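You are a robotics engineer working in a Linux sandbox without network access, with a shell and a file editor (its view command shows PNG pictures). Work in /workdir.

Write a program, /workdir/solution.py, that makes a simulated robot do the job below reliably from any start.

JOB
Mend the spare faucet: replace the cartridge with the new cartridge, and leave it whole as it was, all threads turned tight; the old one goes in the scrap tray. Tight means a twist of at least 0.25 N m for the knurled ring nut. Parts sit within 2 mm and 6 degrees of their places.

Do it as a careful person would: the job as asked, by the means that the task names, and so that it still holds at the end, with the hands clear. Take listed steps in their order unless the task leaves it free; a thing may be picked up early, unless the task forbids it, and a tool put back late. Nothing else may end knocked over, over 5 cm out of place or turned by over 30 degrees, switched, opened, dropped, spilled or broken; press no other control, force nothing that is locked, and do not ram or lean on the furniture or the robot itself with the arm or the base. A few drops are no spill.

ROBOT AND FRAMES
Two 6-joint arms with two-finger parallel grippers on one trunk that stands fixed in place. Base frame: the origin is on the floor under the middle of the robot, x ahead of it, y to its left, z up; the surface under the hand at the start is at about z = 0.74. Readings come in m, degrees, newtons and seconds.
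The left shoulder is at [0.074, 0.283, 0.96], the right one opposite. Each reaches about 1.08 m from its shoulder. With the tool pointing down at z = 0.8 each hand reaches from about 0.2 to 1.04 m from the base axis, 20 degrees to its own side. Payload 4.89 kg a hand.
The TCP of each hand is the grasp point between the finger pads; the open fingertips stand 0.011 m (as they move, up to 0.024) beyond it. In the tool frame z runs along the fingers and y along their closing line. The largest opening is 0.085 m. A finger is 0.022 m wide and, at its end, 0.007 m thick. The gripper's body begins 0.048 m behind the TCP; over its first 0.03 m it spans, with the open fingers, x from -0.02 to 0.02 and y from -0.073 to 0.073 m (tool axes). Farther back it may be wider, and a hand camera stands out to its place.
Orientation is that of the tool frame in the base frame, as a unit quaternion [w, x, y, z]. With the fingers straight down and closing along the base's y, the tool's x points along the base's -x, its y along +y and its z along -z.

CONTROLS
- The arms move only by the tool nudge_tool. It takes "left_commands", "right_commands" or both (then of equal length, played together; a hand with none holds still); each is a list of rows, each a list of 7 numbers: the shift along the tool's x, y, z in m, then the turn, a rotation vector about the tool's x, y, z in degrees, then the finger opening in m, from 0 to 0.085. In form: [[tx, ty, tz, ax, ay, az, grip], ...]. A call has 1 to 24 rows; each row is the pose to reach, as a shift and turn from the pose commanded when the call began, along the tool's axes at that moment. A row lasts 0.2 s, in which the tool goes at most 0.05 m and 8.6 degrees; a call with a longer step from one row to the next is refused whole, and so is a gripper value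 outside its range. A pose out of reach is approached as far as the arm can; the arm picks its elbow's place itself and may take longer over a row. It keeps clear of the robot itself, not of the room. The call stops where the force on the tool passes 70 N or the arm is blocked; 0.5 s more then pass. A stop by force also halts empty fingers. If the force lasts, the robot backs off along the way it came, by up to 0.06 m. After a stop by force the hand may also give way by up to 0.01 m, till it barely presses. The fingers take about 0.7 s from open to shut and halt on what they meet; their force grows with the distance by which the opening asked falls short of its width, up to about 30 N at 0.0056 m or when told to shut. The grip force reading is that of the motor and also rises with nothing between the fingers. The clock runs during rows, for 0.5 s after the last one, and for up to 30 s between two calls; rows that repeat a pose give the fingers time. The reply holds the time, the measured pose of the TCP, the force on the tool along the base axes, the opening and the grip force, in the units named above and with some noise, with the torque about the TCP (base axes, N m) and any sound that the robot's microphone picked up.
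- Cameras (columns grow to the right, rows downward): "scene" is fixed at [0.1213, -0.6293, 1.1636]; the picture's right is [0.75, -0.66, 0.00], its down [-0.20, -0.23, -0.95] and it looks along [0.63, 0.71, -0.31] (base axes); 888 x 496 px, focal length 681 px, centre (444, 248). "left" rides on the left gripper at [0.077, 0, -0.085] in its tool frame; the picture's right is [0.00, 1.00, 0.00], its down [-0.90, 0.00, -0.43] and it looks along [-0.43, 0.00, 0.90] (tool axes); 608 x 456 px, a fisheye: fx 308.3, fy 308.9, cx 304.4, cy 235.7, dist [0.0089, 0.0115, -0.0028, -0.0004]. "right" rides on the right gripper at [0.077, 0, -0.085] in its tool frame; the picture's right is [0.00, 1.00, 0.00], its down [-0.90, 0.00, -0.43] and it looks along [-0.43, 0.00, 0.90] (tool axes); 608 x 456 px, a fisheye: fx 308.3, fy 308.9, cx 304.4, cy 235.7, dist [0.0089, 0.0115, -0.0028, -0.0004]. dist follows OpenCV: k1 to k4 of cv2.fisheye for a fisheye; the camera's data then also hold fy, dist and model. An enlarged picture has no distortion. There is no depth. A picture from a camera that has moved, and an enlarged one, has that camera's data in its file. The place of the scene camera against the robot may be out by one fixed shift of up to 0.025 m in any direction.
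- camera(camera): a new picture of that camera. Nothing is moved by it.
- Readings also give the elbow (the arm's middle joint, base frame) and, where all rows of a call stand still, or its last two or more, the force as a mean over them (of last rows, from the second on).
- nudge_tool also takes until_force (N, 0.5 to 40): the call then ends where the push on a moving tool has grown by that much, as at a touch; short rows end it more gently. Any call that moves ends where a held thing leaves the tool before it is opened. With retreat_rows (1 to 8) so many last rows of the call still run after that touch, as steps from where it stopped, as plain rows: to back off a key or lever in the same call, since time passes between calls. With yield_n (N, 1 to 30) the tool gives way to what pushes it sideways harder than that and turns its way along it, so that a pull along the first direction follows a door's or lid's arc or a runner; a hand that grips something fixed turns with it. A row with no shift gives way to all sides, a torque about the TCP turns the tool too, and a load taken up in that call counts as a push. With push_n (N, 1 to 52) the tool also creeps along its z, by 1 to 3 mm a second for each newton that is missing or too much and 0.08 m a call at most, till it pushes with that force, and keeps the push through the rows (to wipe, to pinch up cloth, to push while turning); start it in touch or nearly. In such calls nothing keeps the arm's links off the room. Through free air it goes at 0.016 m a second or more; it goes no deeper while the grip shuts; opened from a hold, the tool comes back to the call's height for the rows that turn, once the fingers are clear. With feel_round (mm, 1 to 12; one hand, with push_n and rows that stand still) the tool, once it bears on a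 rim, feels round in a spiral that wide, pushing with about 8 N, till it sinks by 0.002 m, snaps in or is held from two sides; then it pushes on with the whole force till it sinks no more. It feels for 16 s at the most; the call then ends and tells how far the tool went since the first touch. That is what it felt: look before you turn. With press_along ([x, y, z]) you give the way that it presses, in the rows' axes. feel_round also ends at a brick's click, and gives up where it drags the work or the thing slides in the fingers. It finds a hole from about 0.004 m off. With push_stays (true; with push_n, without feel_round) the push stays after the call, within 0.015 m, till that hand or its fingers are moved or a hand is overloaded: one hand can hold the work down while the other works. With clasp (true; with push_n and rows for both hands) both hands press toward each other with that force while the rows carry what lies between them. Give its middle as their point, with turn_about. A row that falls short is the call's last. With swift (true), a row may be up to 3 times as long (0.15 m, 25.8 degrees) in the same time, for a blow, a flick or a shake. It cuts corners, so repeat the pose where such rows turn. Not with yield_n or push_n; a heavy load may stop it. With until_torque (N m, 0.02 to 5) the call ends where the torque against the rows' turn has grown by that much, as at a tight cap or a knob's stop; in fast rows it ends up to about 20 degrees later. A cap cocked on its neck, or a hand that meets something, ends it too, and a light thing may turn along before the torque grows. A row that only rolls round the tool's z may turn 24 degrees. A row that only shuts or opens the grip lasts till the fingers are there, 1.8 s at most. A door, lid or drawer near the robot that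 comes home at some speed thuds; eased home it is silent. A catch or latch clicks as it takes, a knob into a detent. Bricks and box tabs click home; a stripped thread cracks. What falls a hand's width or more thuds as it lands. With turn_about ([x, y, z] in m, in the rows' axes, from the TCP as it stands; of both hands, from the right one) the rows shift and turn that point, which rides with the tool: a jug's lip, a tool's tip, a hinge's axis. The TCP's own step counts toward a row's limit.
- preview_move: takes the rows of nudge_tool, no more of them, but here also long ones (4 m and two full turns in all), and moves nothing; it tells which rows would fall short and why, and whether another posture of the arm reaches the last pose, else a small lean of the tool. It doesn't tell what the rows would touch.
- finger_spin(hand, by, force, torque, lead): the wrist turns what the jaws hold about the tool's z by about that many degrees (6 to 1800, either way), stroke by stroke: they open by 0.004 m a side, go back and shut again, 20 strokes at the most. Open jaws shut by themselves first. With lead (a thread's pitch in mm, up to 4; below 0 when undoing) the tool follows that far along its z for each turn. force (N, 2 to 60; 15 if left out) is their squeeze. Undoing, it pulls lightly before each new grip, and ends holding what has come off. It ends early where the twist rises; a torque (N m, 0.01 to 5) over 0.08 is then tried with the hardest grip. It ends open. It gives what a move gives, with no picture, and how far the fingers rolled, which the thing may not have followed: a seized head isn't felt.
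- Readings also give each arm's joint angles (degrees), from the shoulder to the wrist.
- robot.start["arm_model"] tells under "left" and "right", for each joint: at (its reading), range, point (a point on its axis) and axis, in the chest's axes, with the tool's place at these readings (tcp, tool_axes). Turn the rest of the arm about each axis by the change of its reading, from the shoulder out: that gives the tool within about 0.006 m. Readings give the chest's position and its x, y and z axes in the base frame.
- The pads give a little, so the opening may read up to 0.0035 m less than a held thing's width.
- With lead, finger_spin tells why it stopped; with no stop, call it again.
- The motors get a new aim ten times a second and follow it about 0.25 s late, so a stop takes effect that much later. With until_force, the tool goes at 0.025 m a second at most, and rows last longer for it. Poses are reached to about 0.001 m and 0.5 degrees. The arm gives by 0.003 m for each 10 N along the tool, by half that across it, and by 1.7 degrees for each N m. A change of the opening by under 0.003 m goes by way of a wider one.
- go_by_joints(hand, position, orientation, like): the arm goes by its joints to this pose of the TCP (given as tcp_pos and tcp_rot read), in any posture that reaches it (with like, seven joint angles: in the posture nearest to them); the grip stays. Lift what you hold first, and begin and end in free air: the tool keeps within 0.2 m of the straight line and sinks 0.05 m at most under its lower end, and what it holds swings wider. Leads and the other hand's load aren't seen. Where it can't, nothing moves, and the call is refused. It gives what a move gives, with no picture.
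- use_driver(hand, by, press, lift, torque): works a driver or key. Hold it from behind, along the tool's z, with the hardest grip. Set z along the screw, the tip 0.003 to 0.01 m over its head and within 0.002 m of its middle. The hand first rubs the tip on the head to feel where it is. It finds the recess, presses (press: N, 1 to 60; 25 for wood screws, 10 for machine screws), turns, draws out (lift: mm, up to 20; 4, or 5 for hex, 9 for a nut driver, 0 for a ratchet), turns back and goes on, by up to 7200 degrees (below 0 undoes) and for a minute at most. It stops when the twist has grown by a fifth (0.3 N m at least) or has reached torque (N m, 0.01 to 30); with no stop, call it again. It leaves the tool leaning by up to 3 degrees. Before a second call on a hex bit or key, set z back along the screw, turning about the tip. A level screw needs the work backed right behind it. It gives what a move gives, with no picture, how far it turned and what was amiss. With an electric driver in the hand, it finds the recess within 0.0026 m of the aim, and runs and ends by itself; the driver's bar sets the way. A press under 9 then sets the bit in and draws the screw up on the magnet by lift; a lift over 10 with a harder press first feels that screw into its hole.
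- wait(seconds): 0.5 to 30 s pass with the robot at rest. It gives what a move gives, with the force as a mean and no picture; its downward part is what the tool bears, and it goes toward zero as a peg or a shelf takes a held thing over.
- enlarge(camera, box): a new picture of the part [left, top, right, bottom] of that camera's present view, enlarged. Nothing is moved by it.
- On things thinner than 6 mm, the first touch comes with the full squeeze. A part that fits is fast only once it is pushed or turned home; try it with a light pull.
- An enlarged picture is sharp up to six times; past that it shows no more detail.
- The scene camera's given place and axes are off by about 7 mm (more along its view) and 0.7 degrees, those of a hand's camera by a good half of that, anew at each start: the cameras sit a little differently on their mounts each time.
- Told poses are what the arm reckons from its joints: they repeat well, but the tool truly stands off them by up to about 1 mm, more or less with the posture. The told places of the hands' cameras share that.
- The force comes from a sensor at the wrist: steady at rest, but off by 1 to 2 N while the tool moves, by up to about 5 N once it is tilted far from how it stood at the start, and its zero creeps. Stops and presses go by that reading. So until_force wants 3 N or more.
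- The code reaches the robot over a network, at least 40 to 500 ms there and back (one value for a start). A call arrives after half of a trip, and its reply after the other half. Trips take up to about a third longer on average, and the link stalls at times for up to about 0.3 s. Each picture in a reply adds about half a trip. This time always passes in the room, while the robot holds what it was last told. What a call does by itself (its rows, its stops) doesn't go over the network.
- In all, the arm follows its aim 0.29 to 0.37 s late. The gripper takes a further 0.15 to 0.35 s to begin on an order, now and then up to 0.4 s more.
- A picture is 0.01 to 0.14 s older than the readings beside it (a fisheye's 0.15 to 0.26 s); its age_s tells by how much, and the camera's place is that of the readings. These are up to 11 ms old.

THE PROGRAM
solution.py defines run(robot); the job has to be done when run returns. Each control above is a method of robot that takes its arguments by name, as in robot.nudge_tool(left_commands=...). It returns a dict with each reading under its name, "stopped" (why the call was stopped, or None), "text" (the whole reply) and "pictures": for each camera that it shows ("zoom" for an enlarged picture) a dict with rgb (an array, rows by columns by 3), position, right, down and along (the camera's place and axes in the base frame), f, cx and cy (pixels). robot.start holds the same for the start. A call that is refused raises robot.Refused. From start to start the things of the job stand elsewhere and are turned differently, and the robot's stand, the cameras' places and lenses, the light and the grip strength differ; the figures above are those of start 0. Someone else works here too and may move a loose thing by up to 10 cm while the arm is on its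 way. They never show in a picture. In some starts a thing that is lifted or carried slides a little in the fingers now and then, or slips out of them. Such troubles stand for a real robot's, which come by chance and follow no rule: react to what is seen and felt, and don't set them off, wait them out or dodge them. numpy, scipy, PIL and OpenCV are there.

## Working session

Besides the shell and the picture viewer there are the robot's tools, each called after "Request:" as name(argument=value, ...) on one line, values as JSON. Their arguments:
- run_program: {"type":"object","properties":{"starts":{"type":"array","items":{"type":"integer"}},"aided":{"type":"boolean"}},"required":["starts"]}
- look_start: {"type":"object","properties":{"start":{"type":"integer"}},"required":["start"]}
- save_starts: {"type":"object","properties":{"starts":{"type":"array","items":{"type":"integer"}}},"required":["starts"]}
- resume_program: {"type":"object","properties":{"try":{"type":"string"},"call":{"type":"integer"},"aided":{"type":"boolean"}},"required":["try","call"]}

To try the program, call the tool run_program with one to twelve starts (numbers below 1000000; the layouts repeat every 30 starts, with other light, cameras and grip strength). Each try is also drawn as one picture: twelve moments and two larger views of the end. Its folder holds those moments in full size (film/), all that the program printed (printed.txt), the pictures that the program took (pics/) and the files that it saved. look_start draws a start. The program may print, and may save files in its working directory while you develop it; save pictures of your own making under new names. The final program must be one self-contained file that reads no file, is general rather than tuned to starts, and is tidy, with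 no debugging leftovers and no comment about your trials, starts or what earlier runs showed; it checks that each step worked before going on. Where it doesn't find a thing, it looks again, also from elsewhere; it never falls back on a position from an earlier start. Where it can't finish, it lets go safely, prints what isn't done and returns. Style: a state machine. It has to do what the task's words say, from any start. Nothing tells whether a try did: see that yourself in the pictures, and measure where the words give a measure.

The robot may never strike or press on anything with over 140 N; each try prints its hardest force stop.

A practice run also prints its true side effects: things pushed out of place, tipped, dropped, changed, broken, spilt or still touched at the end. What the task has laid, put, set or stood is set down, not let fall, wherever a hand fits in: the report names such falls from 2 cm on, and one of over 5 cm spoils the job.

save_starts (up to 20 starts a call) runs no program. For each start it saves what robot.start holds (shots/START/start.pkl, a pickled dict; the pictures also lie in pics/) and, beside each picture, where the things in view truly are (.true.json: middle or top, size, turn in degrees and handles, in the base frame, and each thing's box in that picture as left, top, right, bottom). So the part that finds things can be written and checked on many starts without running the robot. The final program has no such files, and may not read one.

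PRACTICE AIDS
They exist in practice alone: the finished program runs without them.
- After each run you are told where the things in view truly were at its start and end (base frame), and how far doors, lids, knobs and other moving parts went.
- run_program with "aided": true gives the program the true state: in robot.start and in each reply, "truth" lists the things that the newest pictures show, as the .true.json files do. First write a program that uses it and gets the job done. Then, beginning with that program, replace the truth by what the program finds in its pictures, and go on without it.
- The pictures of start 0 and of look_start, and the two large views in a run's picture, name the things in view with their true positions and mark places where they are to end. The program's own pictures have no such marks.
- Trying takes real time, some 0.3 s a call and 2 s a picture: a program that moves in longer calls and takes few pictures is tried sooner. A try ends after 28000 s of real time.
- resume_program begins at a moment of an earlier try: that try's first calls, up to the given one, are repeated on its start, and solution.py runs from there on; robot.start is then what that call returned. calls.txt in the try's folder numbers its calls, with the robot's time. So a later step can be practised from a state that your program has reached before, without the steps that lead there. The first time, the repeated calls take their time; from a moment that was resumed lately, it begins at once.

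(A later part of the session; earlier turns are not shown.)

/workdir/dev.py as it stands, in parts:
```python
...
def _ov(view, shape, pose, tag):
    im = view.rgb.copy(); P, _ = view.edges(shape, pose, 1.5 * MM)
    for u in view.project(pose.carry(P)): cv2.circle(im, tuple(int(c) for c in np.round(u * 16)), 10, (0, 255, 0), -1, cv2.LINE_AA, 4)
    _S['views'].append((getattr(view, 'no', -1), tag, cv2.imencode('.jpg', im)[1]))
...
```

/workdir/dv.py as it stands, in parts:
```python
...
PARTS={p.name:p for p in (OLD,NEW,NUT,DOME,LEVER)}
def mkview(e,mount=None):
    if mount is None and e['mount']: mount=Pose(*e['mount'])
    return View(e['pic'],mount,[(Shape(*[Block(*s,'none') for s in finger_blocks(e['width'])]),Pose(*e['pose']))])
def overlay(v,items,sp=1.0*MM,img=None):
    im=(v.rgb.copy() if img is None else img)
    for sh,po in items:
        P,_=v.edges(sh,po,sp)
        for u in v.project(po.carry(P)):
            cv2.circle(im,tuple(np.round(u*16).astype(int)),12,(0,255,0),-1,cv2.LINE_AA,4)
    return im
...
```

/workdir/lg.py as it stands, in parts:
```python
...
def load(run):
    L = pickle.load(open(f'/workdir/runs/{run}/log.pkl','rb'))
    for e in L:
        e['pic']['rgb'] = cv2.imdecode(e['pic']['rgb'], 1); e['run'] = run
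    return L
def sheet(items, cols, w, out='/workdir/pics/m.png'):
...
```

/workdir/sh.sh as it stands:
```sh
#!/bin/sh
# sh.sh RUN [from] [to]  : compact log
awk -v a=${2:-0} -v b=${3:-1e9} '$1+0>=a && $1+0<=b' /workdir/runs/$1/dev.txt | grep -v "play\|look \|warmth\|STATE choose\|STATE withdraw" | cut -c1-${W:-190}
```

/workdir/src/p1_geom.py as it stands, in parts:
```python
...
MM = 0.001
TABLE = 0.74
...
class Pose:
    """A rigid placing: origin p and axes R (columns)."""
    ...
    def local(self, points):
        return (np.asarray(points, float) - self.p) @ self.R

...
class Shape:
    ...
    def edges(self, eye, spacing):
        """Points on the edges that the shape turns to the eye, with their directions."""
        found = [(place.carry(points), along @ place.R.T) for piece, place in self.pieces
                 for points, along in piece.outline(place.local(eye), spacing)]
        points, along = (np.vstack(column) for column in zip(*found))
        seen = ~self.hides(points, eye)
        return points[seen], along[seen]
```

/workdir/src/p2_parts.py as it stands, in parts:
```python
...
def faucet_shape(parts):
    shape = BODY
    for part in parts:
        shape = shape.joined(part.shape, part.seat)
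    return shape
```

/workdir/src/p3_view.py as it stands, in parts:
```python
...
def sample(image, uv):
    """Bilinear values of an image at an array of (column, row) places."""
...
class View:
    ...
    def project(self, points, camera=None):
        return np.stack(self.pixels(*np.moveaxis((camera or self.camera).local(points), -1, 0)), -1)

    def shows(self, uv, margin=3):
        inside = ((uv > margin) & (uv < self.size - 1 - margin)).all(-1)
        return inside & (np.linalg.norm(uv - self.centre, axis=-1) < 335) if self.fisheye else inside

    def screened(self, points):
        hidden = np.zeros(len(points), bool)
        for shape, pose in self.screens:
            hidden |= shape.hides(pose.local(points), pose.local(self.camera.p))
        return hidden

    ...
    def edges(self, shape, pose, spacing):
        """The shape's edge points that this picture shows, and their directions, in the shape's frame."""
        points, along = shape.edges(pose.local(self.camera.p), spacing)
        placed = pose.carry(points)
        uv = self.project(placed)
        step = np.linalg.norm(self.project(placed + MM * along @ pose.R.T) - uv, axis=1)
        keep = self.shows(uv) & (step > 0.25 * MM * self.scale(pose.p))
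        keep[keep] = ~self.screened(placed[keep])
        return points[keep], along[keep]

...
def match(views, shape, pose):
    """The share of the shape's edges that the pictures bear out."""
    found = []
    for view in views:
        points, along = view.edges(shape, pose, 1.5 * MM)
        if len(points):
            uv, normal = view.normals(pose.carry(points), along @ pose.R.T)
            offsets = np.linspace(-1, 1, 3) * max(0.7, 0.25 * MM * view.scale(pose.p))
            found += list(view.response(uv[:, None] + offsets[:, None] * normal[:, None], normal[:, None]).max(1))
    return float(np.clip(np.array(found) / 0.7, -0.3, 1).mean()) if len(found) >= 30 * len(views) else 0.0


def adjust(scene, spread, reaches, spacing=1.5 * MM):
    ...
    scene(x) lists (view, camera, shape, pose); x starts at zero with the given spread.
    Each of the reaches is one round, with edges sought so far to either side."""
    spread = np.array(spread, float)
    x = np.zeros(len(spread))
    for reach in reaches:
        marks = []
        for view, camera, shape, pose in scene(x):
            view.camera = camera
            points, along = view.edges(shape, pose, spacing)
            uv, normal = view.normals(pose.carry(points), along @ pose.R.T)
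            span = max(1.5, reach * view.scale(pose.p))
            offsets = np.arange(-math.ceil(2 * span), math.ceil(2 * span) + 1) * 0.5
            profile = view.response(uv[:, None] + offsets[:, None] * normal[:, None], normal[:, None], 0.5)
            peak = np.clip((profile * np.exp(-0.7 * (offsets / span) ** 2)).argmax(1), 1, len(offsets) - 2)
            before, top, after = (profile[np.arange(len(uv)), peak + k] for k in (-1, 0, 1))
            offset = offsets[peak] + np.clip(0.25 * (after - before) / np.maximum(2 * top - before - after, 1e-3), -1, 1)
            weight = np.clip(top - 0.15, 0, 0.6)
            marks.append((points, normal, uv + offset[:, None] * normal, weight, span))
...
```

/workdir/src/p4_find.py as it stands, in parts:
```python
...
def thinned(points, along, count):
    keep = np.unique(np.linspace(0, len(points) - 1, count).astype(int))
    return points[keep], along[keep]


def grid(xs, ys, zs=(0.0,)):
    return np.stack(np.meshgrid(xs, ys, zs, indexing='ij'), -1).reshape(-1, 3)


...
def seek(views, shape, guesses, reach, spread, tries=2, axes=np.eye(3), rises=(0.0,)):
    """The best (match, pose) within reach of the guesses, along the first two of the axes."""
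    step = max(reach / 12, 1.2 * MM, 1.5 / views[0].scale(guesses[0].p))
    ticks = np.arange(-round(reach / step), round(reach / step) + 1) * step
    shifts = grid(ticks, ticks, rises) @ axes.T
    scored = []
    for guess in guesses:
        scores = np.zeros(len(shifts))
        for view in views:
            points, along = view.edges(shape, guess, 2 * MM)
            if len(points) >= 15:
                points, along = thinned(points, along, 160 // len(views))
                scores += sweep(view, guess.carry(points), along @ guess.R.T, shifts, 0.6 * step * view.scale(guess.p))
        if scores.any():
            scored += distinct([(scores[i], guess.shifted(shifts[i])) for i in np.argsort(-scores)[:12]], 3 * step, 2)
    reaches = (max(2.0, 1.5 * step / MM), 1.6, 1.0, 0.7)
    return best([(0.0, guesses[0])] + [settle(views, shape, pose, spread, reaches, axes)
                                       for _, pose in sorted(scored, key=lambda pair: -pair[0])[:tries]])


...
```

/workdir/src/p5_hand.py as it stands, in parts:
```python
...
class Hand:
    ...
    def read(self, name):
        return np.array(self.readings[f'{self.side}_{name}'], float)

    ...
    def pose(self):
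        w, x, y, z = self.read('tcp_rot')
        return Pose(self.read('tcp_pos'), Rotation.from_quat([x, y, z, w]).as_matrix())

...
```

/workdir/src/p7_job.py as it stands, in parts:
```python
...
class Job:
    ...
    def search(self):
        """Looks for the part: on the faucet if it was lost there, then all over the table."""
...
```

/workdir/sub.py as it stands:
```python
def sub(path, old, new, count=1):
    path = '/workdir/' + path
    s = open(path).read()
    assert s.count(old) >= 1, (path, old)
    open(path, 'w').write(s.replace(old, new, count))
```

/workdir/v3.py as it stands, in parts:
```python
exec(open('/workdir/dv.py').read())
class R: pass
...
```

```bash
cd /workdir && W=175 ./sh.sh 026_start73 55 1300 | grep -v "faucet 0\.\|tray" | head -170
```

```text
  59.1 TROUBLE Dropped('the lever slipped out of the fingers') T[[0.631, 0.102, 0.758] y178.0 t89 z0.728]
  60.9 STATE search lever
  64.5   part lever 0.30 (774.4 13.7 882.6 y-149.1 t15.0) mid[798.6  29.5 900.9] T[[0.631, 0.102, 0.757] y178.0 t89 z0.728] 3.9s
  64.5   on faucet lever None T[[0.631, 0.102, 0.757] y178.0 t89 z0.728]
  76.9   glance lever 0.56 (617.6 72.2 761.6 y-104.0 t88.7) T[[0.631, 0.102, 0.757] y178.0 t89 z0.728] 2.8s
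  81.4   glance lever 0.38 (639.6 229.3 740.4 y-165.3 t1.0) T[[0.631, 0.102, 0.757] y178.0 t89 z0.728] 3.0s
  92.1   part lever 0.82 (616.6 71.7 760.8 y-97.8 t88.9) mid[631.7 101.8 755.3] T[[0.631, 0.102, 0.757] y178.0 t89 z0.728] 1.9s
  92.1   IDENT lever 0.82 (616.6 71.7 764.2 y-97.6 t90.0) mid[631.6 101.8 758.5] T[[0.631, 0.102, 0.757] y178.0 t89 z0.728] 9.8s
  92.1 STATE grasp dome
 119.3 STATE lift dome
 119.3     ['heard: pop']
 123.6 STATE park dome
 128.7   load (0.0 0.8 34.8 y179.9 t178.4) world (600.1 12.2 904.9 y-0.0 t1.7) match 0.84 T[[0.6, 0.011, 0.921] y0.0 t2 z0.904] 0.4s
 128.7   spot (560.0 0.0 740.0 y-30.0 t0.0) [ 1. -1.  0.] j7 -1 0.3s
 144.8 STATE grasp ring nut
 160.8 STATE unscrew ring nut
 223.6 STATE lift ring nut
 227.9 STATE park ring nut
 232.1 TROUBLE Dropped('the ring nut slipped out of the fingers') T[[0.584, -0.007, 0.749] y-28.0 t180 z0.74]
 233.7 STATE search ring nut
 239.8   glance ring nut 0.40 (669.9 209.8 775.8 y-18.2 t90.5) T[[0.584, -0.007, 0.749] y-28.0 t180 z0.74] 0.6s
 242.1   glance ring nut 0.38 (533.3 -3.7 751.7 y-0.0 t3.4) T[[0.584, -0.007, 0.749] y-28.0 t180 z0.74] 0.6s
 244.3   glance ring nut 0.73 (641.7 108.7 769.9 y-14.3 t84.0) T[[0.584, -0.007, 0.749] y-28.0 t180 z0.74] 0.5s
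 246.5   glance ring nut 0.80 (584.6 -4.9 762.0 y0.1 t176.6) T[[0.584, -0.007, 0.749] y-28.0 t180 z0.74] 0.5s
 254.8   part ring nut 0.79 (584.6 -6.2 755.9 y-0.1 t178.0) mid[584.7  -5.9 746.9] T[[0.584, -0.007, 0.749] y-28.0 t180 z0.74] 0.2s
 254.8   IDENT ring nut 0.79 (584.7 -5.9 758.0 y-0.1 t180.0) mid[584.7  -5.9 749. ] T[[0.584, -0.007, 0.749] y-28.0 t180 z0.74] 2.6s
 254.8 STATE grasp old cartridge
 280.1   mount [ 0.8  3.1 -1.3] [0.19 0.03 0.03] (779.1 19.3 740.0 y-0.6 t0.0)
 294.0 STATE lift old cartridge
 298.1 STATE scrap old cartridge
 304.4   load (0.0 0.0 75.1 y180.0 t180.0) world (786.1 -318.0 864.2 y-0.2 t0.1) match 0.46 T[[0.786, -0.318, 0.899] y0.0 t0 z0.864] 0.6s
 321.2   part old cartridge 0.89 (788.9 -327.7 744.6 y0.2 t0.0) mid[ 788.9 -327.7  779.1] T[[0.789, -0.327, 0.779] y0.0 t0 z0.744] 0.8s
 323.7 STATE search new cartridge
 332.5   glance new cartridge 0.74 (638.8 226.7 742.2 y-0.6 t0.1) T[[0.639, 0.225, 0.775] y253.0 t0 z0.74] 0.5s
 339.9   part new cartridge 0.86 (639.8 226.2 739.2 y73.4 t0.1) mid[639.8 226.3 773.7] T[[0.639, 0.225, 0.775] y253.0 t0 z0.74] 1.3s
 339.9   IDENT new cartridge 0.86 (639.8 226.3 740.0 y73.4 t0.0) mid[639.8 226.3 774.5] T[[0.639, 0.225, 0.775] y253.0 t0 z0.74] 3.5s
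 339.9 STATE grasp new cartridge
 348.1   part new cartridge 0.93 (639.6 225.8 740.3 y74.0 t0.0) mid[639.6 225.8 774.8] T[[0.639, 0.225, 0.775] y253.0 t0 z0.74] 0.8s
 359.2   part new cartridge 0.88 (639.8 226.4 740.3 y73.8 t0.0) mid[639.8 226.4 774.8] T[[0.639, 0.225, 0.775] y253.0 t0 z0.74] 0.8s
 362.2 STATE lift new cartridge
 366.9 STATE fit new cartridge
 371.2   load (0.0 0.0 74.4 y-180.0 t180.0) world (778.0 19.3 865.9 y-0.7 t0.3) match 0.30 T[[0.777, 0.019, 0.9] y179.0 t0 z0.865] 1.1s
 389.9 STATE check new cartridge
 394.1   on faucet new cartridge (-0.0 0.1 -0.1 y0.2 t0.4) T[[0.779, 0.021, 0.859] y179.0 t0 z0.824]
 394.1 STATE grasp ring nut
 394.1 STATE turn_up ring nut
 394.1   PLAN left [0. 0. 9.] 0.0475 p [ 0.585 -0.006  0.767] yaw -10 lean [ -4. -25.   0.] j7 19 pad [ 8. -0. 16.] stance 90 11.3s
 413.6   part ring nut 0.82 (584.5 -5.6 755.7 y-0.1 t177.1) mid[584.8  -6.  746.7] T[[0.584, -0.007, 0.749] y-28.0 t180 z0.74] 0.3s
 413.6   PLAN left [0. 0. 9.] 0.0475 p [ 0.585 -0.006  0.767] yaw -21 lean [ -9. -23.   0.] j7 7 pad [ 8. -0. 16.] stance 90 2.7s
 431.6 STATE lift ring nut
 436.9 STATE park ring nut
 442.6   load (4.5 0.0 8.5 y157.4 t25.0) world (594.8 -58.3 991.8 y22.5 t155.0) match 0.52 T[[0.59, -0.058, 0.984] y-4.0 t155 z0.965] 0.3s
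 442.6   spot (460.0 131.0 764.0 y0.0 t90.0) [65.  0.  0.] j7 -27 2.4s
 466.2 STATE search ring nut
 475.2   glance ring nut 0.92 (427.7 130.5 764.0 y2.5 t90.0) T[[0.428, 0.138, 0.764] y-88.0 t90 z0.734] 0.5s
 483.4   part ring nut 0.93 (428.4 130.7 763.8 y85.0 t89.9) mid[428.  139.7 763.8] T[[0.428, 0.138, 0.764] y-88.0 t90 z0.734] 0.2s
 483.4   IDENT ring nut 0.93 (428.4 130.7 764.0 y2.6 t90.0) mid[428.  139.7 764. ] T[[0.428, 0.138, 0.764] y-88.0 t90 z0.734] 1.2s
 483.4 STATE grasp ring nut
 483.4 STATE turn_up ring nut
 483.4   PLAN left [0. 0. 9.] 0.0475 p [0.427 0.154 0.778] yaw -87 lean [-35.  -2.   0.] j7 -88 pad [-4.  0. 20.] stance 0 0.1s
 492.5   part ring nut 0.88 (428.4 130.5 762.8 y88.9 t89.7) mid[428.  139.5 762.8] T[[0.428, 0.138, 0.764] y-88.0 t90 z0.734] 0.3s
 492.5   PLAN left [0. 0. 9.] 0.0475 p [0.427 0.154 0.778] yaw -88 lean [-35.  -1.   0.] j7 -88 pad [-4.  0. 20.] stance 0 0.1s
 510.4 STATE lift ring nut
 515.7 STATE park ring nut
 523.2   load (-12.4 1.0 27.7 y0.6 t126.0) world (613.2 13.2 973.4 y-179.8 t54.2) match 0.90 T[[0.606, 0.012, 0.979] y-57.0 t56 z0.949] 0.4s
 523.2   spot (480.0 120.0 740.0 y90.0 t0.0) [54. -0.  0.] j7 -35 1.2s
 544.2 STATE search ring nut
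 552.9   glance ring nut 0.81 (476.4 120.5 744.4 y0.0 t2.2) T[[0.479, 0.119, 0.749] y201.0 t0 z0.74] 0.6s
 560.4   part ring nut 0.77 (478.6 120.4 738.8 y-0.1 t0.9) mid[478.7 120.2 747.8] T[[0.479, 0.119, 0.749] y201.0 t0 z0.74] 0.2s
 560.4   IDENT ring nut 0.78 (478.6 120.2 740.0 y-0.1 t0.0) mid[478.6 120.2 749. ] T[[0.479, 0.119, 0.749] y201.0 t0 z0.74] 2.7s
 560.4 STATE grasp ring nut
 566.2   part ring nut 0.81 (478.3 120.0 741.3 y-0.1 t0.0) mid[478.3 120.  750.3] T[[0.479, 0.119, 0.749] y201.0 t0 z0.74] 0.1s
 578.5   part ring nut 0.80 (479.3 120.2 739.9 y-0.1 t0.0) mid[479.3 120.2 748.9] T[[0.479, 0.119, 0.749] y201.0 t0 z0.74] 0.2s
 581.4 STATE lift ring nut
 586.7 STATE fit ring nut
 591.2   load (0.0 0.0 23.4 y-179.9 t180.0) world (779.0 21.2 917.2 y-0.4 t0.6) match 0.43 T[[0.779, 0.021, 0.925] y201.0 t1 z0.916] 0.3s
 607.8 STATE tighten ring nut
 717.2 STATE check ring nut
 722.0   on faucet ring nut (-0.2 0.0 0.9 y-0.0 t0.5) T[[0.779, 0.021, 0.855] y170.0 t0 z0.846]
 722.0 STATE grasp dome
 726.5   part dome 0.19 (539.2 -10.6 740.4 y-30.0 t0.0) mid[539.2 -10.6 756.8] T[[0.528, -0.004, 0.757] y-37.0 t0 z0.74] 0.2s
 726.5 TROUBLE Setback('the dome is not where it was') T[[0.528, -0.004, 0.757] y-37.0 t0 z0.74]
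 726.5 STATE search dome
 732.7   glance dome 0.87 (528.3 -2.2 742.6 y0.0 t0.4) T[[0.528, -0.004, 0.757] y-37.0 t0 z0.74] 0.7s
 741.1   part dome 0.85 (528.3 -3.1 739.8 y-0.2 t0.4) mid[528.3  -3.  756.2] T[[0.528, -0.004, 0.757] y-37.0 t0 z0.74] 0.4s
 741.1   IDENT dome 0.85 (528.3 -3.0 740.0 y-0.2 t0.0) mid[528.3  -3.  756.4] T[[0.528, -0.004, 0.757] y-37.0 t0 z0.74] 3.8s
 741.1 STATE grasp dome
 748.1   part dome 0.83 (528.5 -2.8 740.6 y-0.2 t0.0) mid[528.5  -2.8 757. ] T[[0.528, -0.004, 0.757] y-37.0 t0 z0.74] 0.3s
 760.5   part dome 0.89 (528.6 -2.3 739.8 y-0.2 t0.0) mid[528.6  -2.3 756.2] T[[0.528, -0.004, 0.757] y-37.0 t0 z0.74] 0.3s
 763.7 STATE lift dome
 769.0 STATE fit dome
 773.1   load (0.0 -0.0 27.5 y-139.8 t180.0) world (780.2 21.3 913.9 y-40.4 t0.4) match 0.47 T[[0.78, 0.021, 0.93] y-77.0 t0 z0.913] 0.3s
 777.9     ['heard: snap']
 788.6 STATE check dome
 794.0   on faucet dome (-0.0 0.1 0.3 y0.0 t0.0) T[[0.779, 0.021, 0.857] y-76.0 t0 z0.84]
 794.0 STATE grasp lever
 794.0 STATE turn_up lever
 794.0   PLAN left [-66.    0.   15.5] 0.006 p [0.641 0.137 0.768] yaw 82 lean [-10.   1.   0.] j7 93 pad [-0. -0. 16.] stance 45 0.1s
 803.9   part lever 0.50 (607.0 85.7 763.2 y-98.0 t90.5) mid[622.3 116.  759.5] T[[0.627, 0.111, 0.757] y168.0 t89 z0.728] 1.0s
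 803.9 TROUBLE Setback('the lever is not where it was') T[[0.627, 0.111, 0.757] y168.0 t89 z0.728]
 803.9 STATE search lever
 811.6   glance lever 0.80 (605.0 78.9 773.1 y-107.4 t88.3) T[[0.627, 0.111, 0.757] y168.0 t89 z0.728] 2.3s
 821.0   part lever 0.73 (606.9 83.5 762.3 y-107.2 t89.9) mid[626.9 110.9 757.5] T[[0.627, 0.111, 0.757] y168.0 t89 z0.728] 0.8s
 821.0   IDENT lever 0.73 (606.9 83.5 762.3 y-107.2 t90.0) mid[626.9 110.9 757.5] T[[0.627, 0.111, 0.757] y168.0 t89 z0.728] 7.1s
 821.0 STATE grasp lever
 821.0 STATE turn_up lever
 821.0   PLAN left [-66.    0.   15.5] 0.006 p [0.642 0.144 0.768] yaw 73 lean [-10.   3.   0.] j7 82 pad [ 0.  0. 16.] stance 45 0.1s
 836.1   part lever 0.77 (607.6 83.2 761.3 y-107.3 t90.0) mid[627.7 110.5 756.5] T[[0.627, 0.111, 0.757] y168.0 t89 z0.728] 1.1s
 836.1   PLAN left [-66.    0.   15.5] 0.006 p [0.643 0.144 0.768] yaw 73 lean [-10.   3.   0.] j7 82 pad [-0.  0. 16.] stance 45 0.1s
 850.9 STATE lift lever
 856.2 STATE park lever
 862.8   load (64.3 16.5 37.1 y0.7 t90.7) world (535.1 97.3 963.3 y179.4 t89.2) match 0.77 T[[0.566, 0.087, 0.984] y265.0 t90 z0.959] 1.1s
 862.8   spot (500.0 7.8 755.3 y180.0 t45.0) [-44.   0.   0.] j7 15 1.0s
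 862.8     ['heard: thud']
 867.5 TROUBLE Dropped('the lever slipped out of the fingers') T[[0.686, -0.413, 0.751] y-73.0 t180 z0.74]
 869.3 STATE search lever
 880.1   glance lever 0.58 (268.5 -117.4 773.4 y60.3 t90.1) T[[0.686, -0.413, 0.751] y-73.0 t180 z0.74] 2.2s
 884.0   glance lever 0.38 (269.8 -75.7 739.7 y74.8 t0.7) T[[0.686, -0.413, 0.751] y-73.0 t180 z0.74] 2.3s
 888.0   glance lever 0.61 (261.1 198.6 761.4 y1.0 t87.7) T[[0.686, -0.413, 0.751] y-73.0 t180 z0.74] 2.6s
 892.3   glance lever 0.73 (269.3 250.8 761.4 y-0.8 t83.7) T[[0.686, -0.413, 0.751] y-73.0 t180 z0.74] 2.6s
 902.7   part lever 0.53 (280.2 271.4 762.8 y88.9 t86.1) mid[268.7 240.8 752.7] T[[0.686, -0.413, 0.751] y-73.0 t180 z0.74] 0.8s
 902.7   IDENT lever 0.54 (280.2 271.4 777.2 y90.2 t90.0) mid[269.4 240.8 766.5] T[[0.686, -0.413, 0.751] y-73.0 t180 z0.74] 7.7s
 917.0   part lever 0.46 (254.7 216.9 768.2 y89.7 t89.3) mid[243.6 186.8 756.4] T[[0.686, -0.413, 0.751] y-73.0 t180 z0.74] 0.9s
 917.0   IDENT lever 0.46 (254.9 216.8 777.4 y90.2 t90.0) mid[244.1 186.2 766.6] T[[0.686, -0.413, 0.751] y-73.0 t180 z0.74] 8.2s
 932.0   glance lever 0.59 (264.8 25.5 761.5 y-88.9 t88.9) T[[0.686, -0.413, 0.751] y-73.0 t180 z0.74] 2.5s
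 936.3   glance lever 0.60 (342.5 39.3 761.4 y89.9 t94.4) T[[0.686, -0.413, 0.751] y-73.0 t180 z0.74] 2.6s
 940.5   glance lever 0.62 (342.3 102.0 761.3 y90.7 t94.7) T[[0.686, -0.413, 0.751] y-73.0 t180 z0.74] 2.7s
 951.0   part lever 0.56 (328.1 126.9 755.9 y-89.1 t83.6) mid[316.7 159.  758.5] T[[0.686, -0.413, 0.751] y-73.0 t180 z0.74] 0.9s
 951.0   IDENT lever 0.56 (328.1 126.7 761.5 y-89.0 t83.6) mid[316.6 158.8 764.4] T[[0.686, -0.413, 0.751] y-73.0 t180 z0.74] 8.0s
 966.0   part lever 0.53 (328.1 67.7 756.1 y-88.3 t83.3) mid[316.3  99.5 759.9] T[[0.686, -0.413, 0.751] y-73.0 t180 z0.74] 1.0s
 966.0   IDENT lever 0.53 (328.1 67.7 761.5 y-88.3 t83.3) mid[316.3  99.5 765.3] T[[0.686, -0.413, 0.751] y-73.0 t180 z0.74] 8.4s
 984.5   glance lever 0.59 (251.7 -420.5 761.7 y61.1 t89.6) T[[0.686, -0.413, 0.751] y-73.0 t180 z0.74] 2.2s
 988.4   glance lever 0.36 (310.7 -392.1 761.6 y0.3 t89.9) T[[0.686, -0.413, 0.751] y-73.0 t180 z0.74] 2.5s
 992.6   glance lever 0.61 (327.4 -90.5 761.4 y-89.0 t83.3) T[[0.686, -0.413, 0.751] y-73.0 t180 z0.74] 2.7s
 997.0   glance lever 0.76 (265.9 -217.1 761.2 y0.5 t95.2) T[[0.686, -0.413, 0.751] y-73.0 t180 z0.74] 2.5s
1007.0   part lever 0.45 (248.7 -197.1 768.8 y-90.6 t98.8) mid[ 259.9 -164.8  767.5] T[[0.686, -0.413, 0.751] y-73.0 t180 z0.74] 1.0s
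1007.0   IDENT lever 0.45 (248.7 -197.1 768.8 y-90.6 t98.8) mid[ 259.9 -164.8  767.5] T[[0.686, -0.413, 0.751] y-73.0 t180 z0.74] 8.3s
1022.0   part lever 0.45 (327.3 -71.6 760.5 y-89.7 t87.4) mid[316.2 -39.3 759.5] T[[0.686, -0.413, 0.751] y-73.0 t180 z0.74] 0.9s
1022.0   IDENT lever 0.45 (327.3 -71.6 761.7 y-89.8 t90.0) mid[316.2 -39.3 760.2] T[[0.686, -0.413, 0.751] y-73.0 t180 z0.74] 7.7s
1044.7   glance lever 0.75 (774.3 35.5 762.5 y135.0 t179.5) T[[0.686, -0.413, 0.751] y-73.0 t180 z0.74] 2.5s
1055.3   part lever 0.89 (782.5 32.5 737.3 y24.9 t23.8) mid[751.7  17.9 734.3] T[[0.686, -0.413, 0.751] y-73.0 t180 z0.74] 0.9s
1055.3   IDENT lever 0.91 (782.4 32.3 763.4 y29.3 t24.0) mid[752.7  15.7 760.2] T[[0.686, -0.413, 0.751] y-73.0 t180 z0.74] 6.4s
1055.3 STATE grasp lever
1055.3 STATE turn_up lever
1055.3   PLAN None 6.2s
1055.3 TROUBLE Setback('there is no room to take the lever') T[[0.686, -0.413, 0.751] y-73.0 t180 z0.74]
1069.5 STATE search lever
1074.6   part lever 0.31 (773.3 15.1 882.8 y-1.6 t14.1) mid[740.4  13.4 892.1] T[[0.686, -0.413, 0.751] y-73.0 t180 z0.74] 3.3s
1074.6   on faucet lever None T[[0.686, -0.413, 0.751] y-73.0 t180 z0.74]
1099.2   glance lever 0.52 (694.3 -45.5 761.7 y-89.7 t85.8) T[[0.686, -0.413, 0.751] y-73.0 t180 z0.74] 2.5s
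1103.3   glance lever 0.53 (824.0 -353.0 760.8 y-91.4 t86.8) T[[0.686, -0.413, 0.751] y-73.0 t180 z0.74] 2.5s
1107.6   glance lever 0.86 (676.9 -377.7 768.3 y106.5 t178.6) T[[0.686, -0.413, 0.751] y-73.0 t180 z0.74] 2.4s
1117.7   part lever 0.86 (676.3 -382.8 760.4 y106.9 t178.4) mid[ 685.6 -413.4  748.5] T[[0.686, -0.413, 0.751] y-73.0 t180 z0.74] 0.9s
1117.7   IDENT lever 0.87 (676.2 -382.5 762.0 y106.9 t180.0) mid[ 685.6 -413.5  751. ] T[[0.686, -0.413, 0.751] y-73.0 t180 z0.74] 5.6s
1117.7 STATE grasp lever
1117.7 STATE turn_up lever
1117.7   PLAN right [-72.    0.   15.5] 0.0184 p [ 0.701 -0.465  0.762] yaw -73 lean [62. 19.  0.] j7 -22 pad [-8. -0. 20.] stance 50 0.0s
1132.7   part lever 0.86 (676.5 -381.9 760.4 y106.5 t178.9) mid[ 685.5 -413.   749.2] T[[0.686, -0.413, 0.751] y-73.0 t180 z0.74] 1.1s
1132.7   PLAN right [-72.    0.   15.5] 0.0184 p [ 0.701 -0.465  0.762] yaw -73 lean [62. 18.  0.] j7 -22 pad [-8.  0. 20.] stance 50 0.0s
1149.5 STATE lift lever
1155.3 STATE park lever
1163.4   load (36.4 0.0 78.7 y-0.0 t65.0) world (564.0 -58.3 921.1 y-180.0 t115.0) match 0.60 T[[0.588, -0.058, 0.945] y0.0 t115 z0.891] 0.9s
1163.4   spot (520.0 -68.4 756.6 y90.0 t50.0) [65.  0.  0.] j7 107 0.3s
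1183.3 STATE search lever
1192.4   glance lever 0.84 (509.4 -81.2 745.0 y88.8 t0.7) T[[0.511, -0.112, 0.751] y89.0 t0 z0.74] 2.6s
1202.7   part lever 0.86 (511.4 -79.9 738.9 y88.6 t0.8) mid[ 510.7 -112.4  749.6] T[[0.511, -0.112, 0.751] y89.0 t0 z0.74] 1.0s
1202.7   IDENT lever 0.86 (511.5 -80.0 740.1 y88.6 t0.0) mid[ 510.7 -112.4  751. ] T[[0.511, -0.112, 0.751] y89.0 t0 z0.74] 5.8s
1202.7 STATE grasp lever
1217.2   part lever 0.91 (512.1 -79.1 741.6 y89.0 t0.0) mid[ 511.5 -111.5  752.5] T[[0.511, -0.112, 0.751] y89.0 t0 z0.74] 0.6s
1230.0   part lever 0.89 (511.8 -77.8 740.0 y88.8 t0.0) mid[ 511.2 -110.2  751. ] T[[0.511, -0.112, 0.751] y89.0 t0 z0.74] 0.6s
```

```bash
cd /workdir && nproc && for d in runs/026_*; do echo $d $(ls -lt --time-style=+%T $d/pics | tail -1 | awk '{print $6}') $(ls -lt --time-style=+%T $d/pics | sed -n 2p | awk '{print $6}'); done; ls runs/026_start73; cat lg.py ov.py; grep -c "" runs/026_start73/calls.txt; sed -n 405,425p runs/026_start73/calls.txt | cut -c1-200
```

```text
2
runs/026_start46 00:00:00 00:00:00
runs/026_start47 00:00:00 00:00:00
runs/026_start48 00:00:00 00:00:00
runs/026_start49 00:00:00 00:00:00
runs/026_start72 00:00:00 00:00:00
runs/026_start73 00:00:00 00:00:00
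calls.txt
dev.txt
film
film.png
log.pkl
ov.pkl
pics
printed.txt
solution.py
import pickle, cv2, numpy as np, glob
from PIL import Image, ImageDraw
def load(run):
    L = pickle.load(open(f'/workdir/runs/{run}/log.pkl','rb'))
    for e in L:
        e['pic']['rgb'] = cv2.imdecode(e['pic']['rgb'], 1); e['run'] = run
    return L
def sheet(items, cols, w, out='/workdir/pics/m.png'):
    ims=[]
    for lab, a in items:
        i=Image.fromarray(a); i=i.resize((w,int(i.height*w/i.width)),Image.LANCZOS); ImageDraw.Draw(i).text((3,3),str(lab),fill=(255,255,0)); ims.append(i)
    rows=[ims[i:i+cols] for i in range(0,len(ims),cols)]
    M=Image.new('RGB',(cols*w,sum(max(i.height for i in r) for r in rows))); y=0
    for r in rows:
        for k,i in enumerate(r): M.paste(i,(k*w,y))
        y+=max(i.height for i in r)
    M.save(out)
import sys,pickle,cv2,lg
run=sys.argv[1]; V=pickle.load(open(f'/workdir/runs/{run}/ov.pkl','rb')); L=lg.load(run)
want=[int(x) for x in sys.argv[2].split(',')]; ims=[]
for n in want:
    o=[v for v in V if v[0]==n]
    ims.append((f'{n} {o[-1][1]}',cv2.imdecode(o[-1][2],1)) if o and len(sys.argv)<4 else (n,L[n]['pic']['rgb']))
lg.sheet(ims,min(4,len(ims)),440)
602
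405 821.3 s enlarge
406 831.2 s nudge_tool
407 832.5 s wait
408 832.8 s enlarge
409 834.8 s nudge_tool
410 836.1 s wait
411 836.3 s enlarge
412 839.4 s nudge_tool
413 844.2 s nudge_tool
414 849.0 s nudge_tool
415 850.9 s nudge_tool
416 853.5 s nudge_tool
417 856.2 s nudge_tool
418 859.9 s nudge_tool
419 861.1 s wait
420 861.4 s camera
421 862.8 s wait
422 863.1 s enlarge
423 867.5 s nudge_tool
424 869.3 s nudge_tool
425 871.5 s nudge_tool
```

View /workdir/runs/026_start73/film.png

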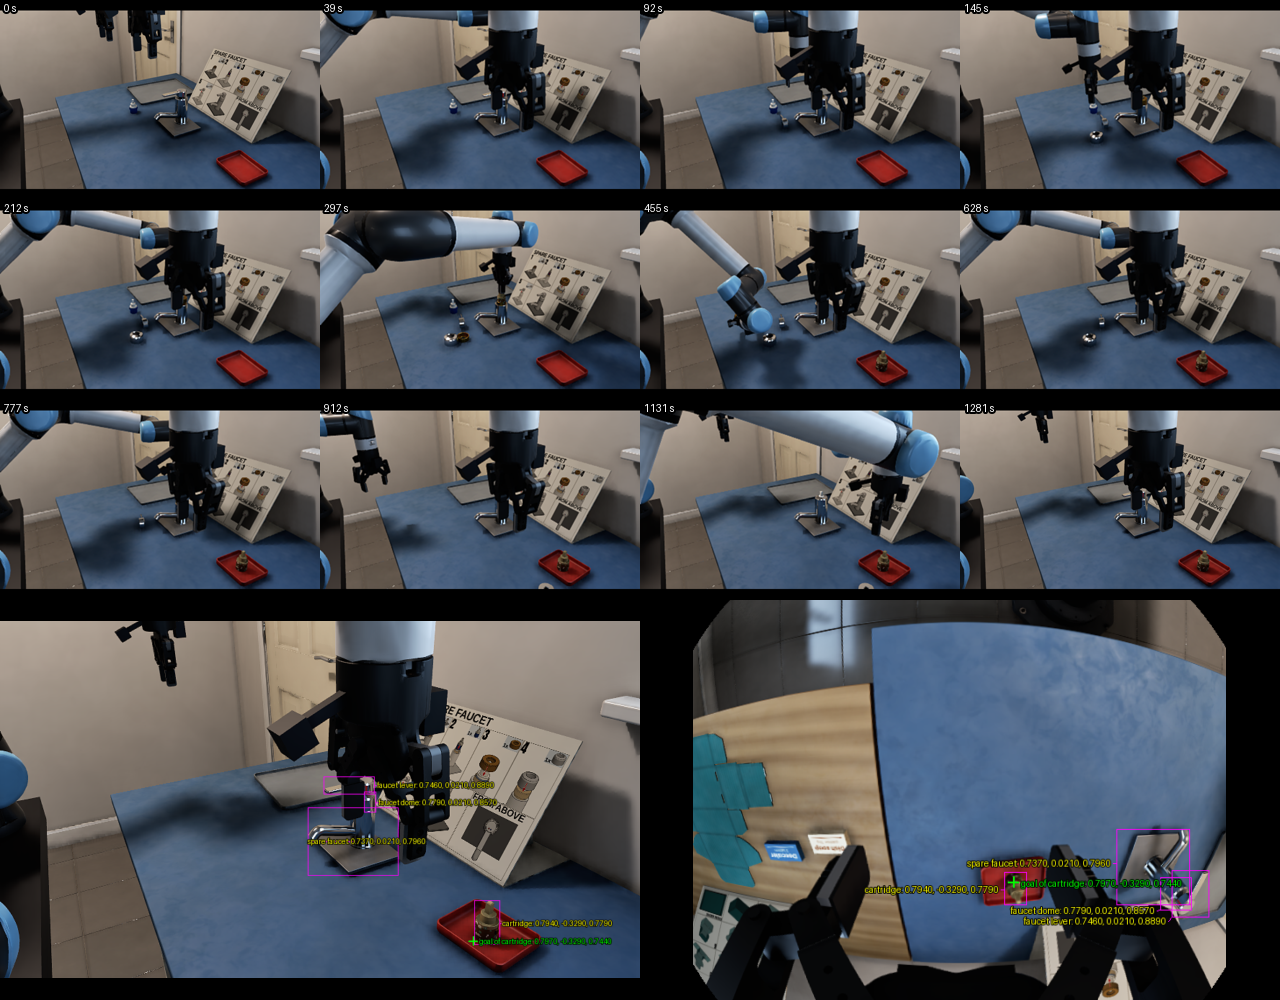

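```bash
cd /workdir && cat > w1.py <<'EOF'
import glob,re,sys
for d in sorted(glob.glob('/workdir/runs/02[0-9]_*/dev.txt')+glob.glob('/workdir/runs/03[0-9]_*/dev.txt')):
    if d.split('/')[-2] < sys.argv[1]: continue
    cur=None; out=[]
    for l in open(d):
        m=re.search(r'STATE (\w+) (.*)',l)
        if m:
            if cur: out.append(cur)
            cur=[m.group(2)[:4],[]] if m.group(1)=='fit' else None
        elif cur and 'until_force' in l and 'play' in l:
            z=float(re.search(r'p\[([^\]]*)\]',l).group(1).split()[2]); cur[1].append('%.0f%s'%(z,'' if 'STOP' in l else '~'))
    print(d.split('/')[-2],' | '.join(n+' '+','.join(z) for n,z in out))
EOF
python3 w1.py 020
```

```text
020_start32 new  900~,898 | ring 876 | dome 868 | leve 915,904
020_start34 new  924,899 | ring 875 | dome 875 | leve 904
022_start30 new  899
022_start31 new  924,899
022_start33 new  925,899
022_start35 new  900~,900 | new  924,903,899 | ring 875 | dome 884 | leve 903
022_start36 new  900~,900~
022_start37 new  904~,904~ | ring 877 | dome 890,881,869 | leve 918,920,917,909,905
022_start39 new  899~,898
022_start40 
022_start42 new  899~,899 | ring 883,876 | dome 891,886,878,869 | leve 918,918,916,904
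022_start43 new  900~,899 | ring 877 | dome 868 | leve 904
022_start44 new  924,898
022_start45 new  924,899
023_start60 
023_start61 
023_start62 
023_start63 
023_start64 
023_start65 
023_start66 
023_start67 
023_start68 
023_start69 
023_start70 
023_start71 
024_start32 new  924,898 | ring 875 | dome 869
024_start33 new  906~,904
025_start34 new  924,899 | ring 875 | dome 868 | leve 904
025_start39 new  899~,899 | ring 875 | dome 869 | leve 917,905
025_start44 new  924,899
025_start45 new  900 | ring 877 | dome 890,890,868 | leve 916,903
026_start46 new  924,899 | ring 875 | dome  | dome 891,890,880,882,878,880,878,879,882,883,884,880,882 | dome 868 | leve 904
026_start47 new  923,910,899 | ring 874 | dome 868 | leve 915,902
026_start48 new  926,900 | ring 876 | dome 869 | leve 907,904
026_start49 new  899~,898 | ring 875 | dome 891,869 | leve 903
026_start72 new  923,898 | ring 874 | dome 869 | leve 906
026_start73 new  923,899 | ring 882,875 | dome 868 | leve 904
```

```bash
cd /workdir && cat > w2.py <<'EOF'
exec(open('/workdir/dv.py').read())
import collections
S=collections.defaultdict(list)
def share(v,shape,pose):
    P,A=shape.edges(pose.local(v.camera.p),1.5*MM); return len(v.edges(shape,pose,1.5*MM)[0])/len(P)
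for run in ['026_start46','026_start49','026_start73','026_start47']:
    for e in lg.load(run):
        v=mkview(e); F=e['faucet'] and Pose(*e['faucet']); fit=[PARTS[n] for n in e['fitted']]
        if e['pic'].get('model')=='fisheye' or not F or not e['part']: continue
        p=PARTS[e['part']]
        if e['held']:
            H=Pose(*e['pose'])*Pose(*e['held']); S['load '+p.name].append(share(v,p.shape,H))
            if e['tag']=='fit':
                v.screens.append((p.shape,H)); S['faucet under '+p.name].append(share(v,faucet_shape(fit),F))
        elif e['tag']=='check':
            v.screens.append((faucet_shape(fit),F)); S['seated '+p.name].append(share(v,p.shape,F*p.seat))
            v.screens[-1]=(p.shape,F*p.seat); S['faucet cover '+p.name].append(share(v,faucet_shape(fit),F))
        elif e['tag'] in('grasp','tighten') and (p in fit or e['tag']=='tighten'): S['faucet grasp '+e['tag']].append(share(v,faucet_shape(fit),F))
for k,x in sorted(S.items()): print(k,np.round(np.percentile(x,[0,50,100]),2),len(x))
EOF
python3 w2.py
```

```text
faucet cover dome [0.78 0.78 0.79] 4
faucet cover lever [0.53 0.55 0.61] 4
faucet cover new cartridge [0.9  0.91 0.91] 4
faucet cover ring nut [0.7  0.71 0.71] 4
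faucet grasp grasp [0.97 0.98 1.  ] 50
faucet grasp tighten [0.98 0.98 0.98] 4
faucet under dome [0.81 0.82 0.82] 5
faucet under lever [0.47 0.49 0.49] 4
faucet under new cartridge [0.87 0.88 0.88] 4
faucet under ring nut [0.85 0.89 0.91] 4
load dome [0.96 0.97 1.  ] 10
load lever [0.59 0.97 1.  ] 10
load new cartridge [0.66 0.66 0.68] 4
load old cartridge [0.67 0.67 0.68] 4
load ring nut [0.97 1.   1.  ] 9
seated dome [0.91 0.92 0.92] 4
seated lever [1. 1. 1.] 4
seated new cartridge [0.8  0.81 0.81] 4
seated ring nut [0.79 0.8  0.81] 4
```

```bash
cd /workdir && python3 - <<'EOF'
from sub import sub
# match: mostly hidden hypotheses count for little
sub('src/p3_view.py', '''        """The shape's edge points that this picture shows, and their directions, in the shape's frame."""
''', '''        """The shape's edge points that this picture shows, their directions (shape's frame) and their share of all."""
''')
sub('src/p3_view.py', '''        return points[keep], along[keep]

    def normals''', '''        return points[keep], along[keep], keep.mean()

    def normals''')
sub('src/p3_view.py', '''    """The share of the shape's edges that the pictures bear out."""
    found = []
    for view in views:
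        points, along = view.edges(shape, pose, 1.5 * MM)
''', '''    """The share of the shape's edges that the pictures bear out; less if most of it is out of sight."""
    found, in_sight = [], 0.0
    for view in views:
        points, along, share = view.edges(shape, pose, 1.5 * MM)
        in_sight += share / len(views)
''')
sub('src/p3_view.py', '''    return float(np.clip(np.array(found) / 0.7, -0.3, 1).mean()) if len(found) >= 30 * len(views) else 0.0
''', '''    if len(found) < 30 * len(views):
        return 0.0
    return float(np.clip(np.array(found) / 0.7, -0.3, 1).mean()) * min(1.0, in_sight / 0.4)
''')
sub('src/p3_view.py', '''            points, along = view.edges(shape, pose, spacing)
''', '''            points, along, _ = view.edges(shape, pose, spacing)
''')
sub('src/p4_find.py', '''            points, along = view.edges(shape, guess, 2 * MM)
''', '''            points, along, _ = view.edges(shape, guess, 2 * MM)
''')
sub('dev.py', 'P, _ = view.edges', 'P, _, _ = view.edges')
sub('dv.py', 'P,_=v.edges', 'P,_,_=v.edges')
EOF
cat > w3.py <<'EOF'
exec(open('/workdir/dv.py').read())
def table_top(top, shown):
    colour = top - top.mean(2, keepdims=True)
    near = np.linalg.norm(colour - np.median(colour[shown], 0), axis=2) < 0.15
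    mask = cv2.morphologyEx((near & shown).astype(np.uint8), cv2.MORPH_OPEN, np.ones((25, 25)))
    return mask, cv2.fillConvexPoly(np.zeros_like(mask), cv2.convexHull(cv2.findNonZero(mask)), 1) > 0
ims=[]
import random; random.seed(int(sys.argv[1]))
E=[]
for run in ['026_start73','025_start44','026_start46','026_start49','022_start40','022_start36','023_start63','023_start68','023_start70','025_start45']:
    W=[e for e in lg.load(run) if e['pic'].get('model')=='fisheye' and e['pose'][0][2]>1.0]
    E+=random.sample(W,min(len(W),5 if run[-2:] in('73','44') else 1))
for e in E:
    view=mkview(e); height, eye = TABLE + 0.018, view.camera.p
    ticks = np.arange(-300, 300) * MM
    points = grid(eye[0] + ticks, eye[1] + ticks, [height]).reshape(600, 600, 3)
    uv = view.project(points); rgb=sample(view.rgb, uv)
    top = cv2.GaussianBlur(np.log(rgb.astype(np.float32) + 16), (0, 0), 1.2)
    explained = view.screened(points[2::5, 2::5].reshape(-1, 3)).reshape(120, 120).repeat(5, 0).repeat(5, 1)
    m,h=table_top(top, view.shows(uv,6)&~explained)
    im=rgb.copy(); cv2.drawContours(im,cv2.findContours(m,cv2.RETR_LIST,cv2.CHAIN_APPROX_SIMPLE)[0],-1,(255,255,0),2); cv2.drawContours(im,cv2.findContours(h.astype(np.uint8),cv2.RETR_LIST,cv2.CHAIN_APPROX_SIMPLE)[0],-1,(0,255,0),3)
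    ims.append((e['run'][-2:]+' %.2f %.2f edge %.3f'%(eye[0],eye[1],points[h][:,0].min()),im))
lg.sheet(ims,6,300)
EOF
python3 w3.py 1
```

```text
(no output)
```

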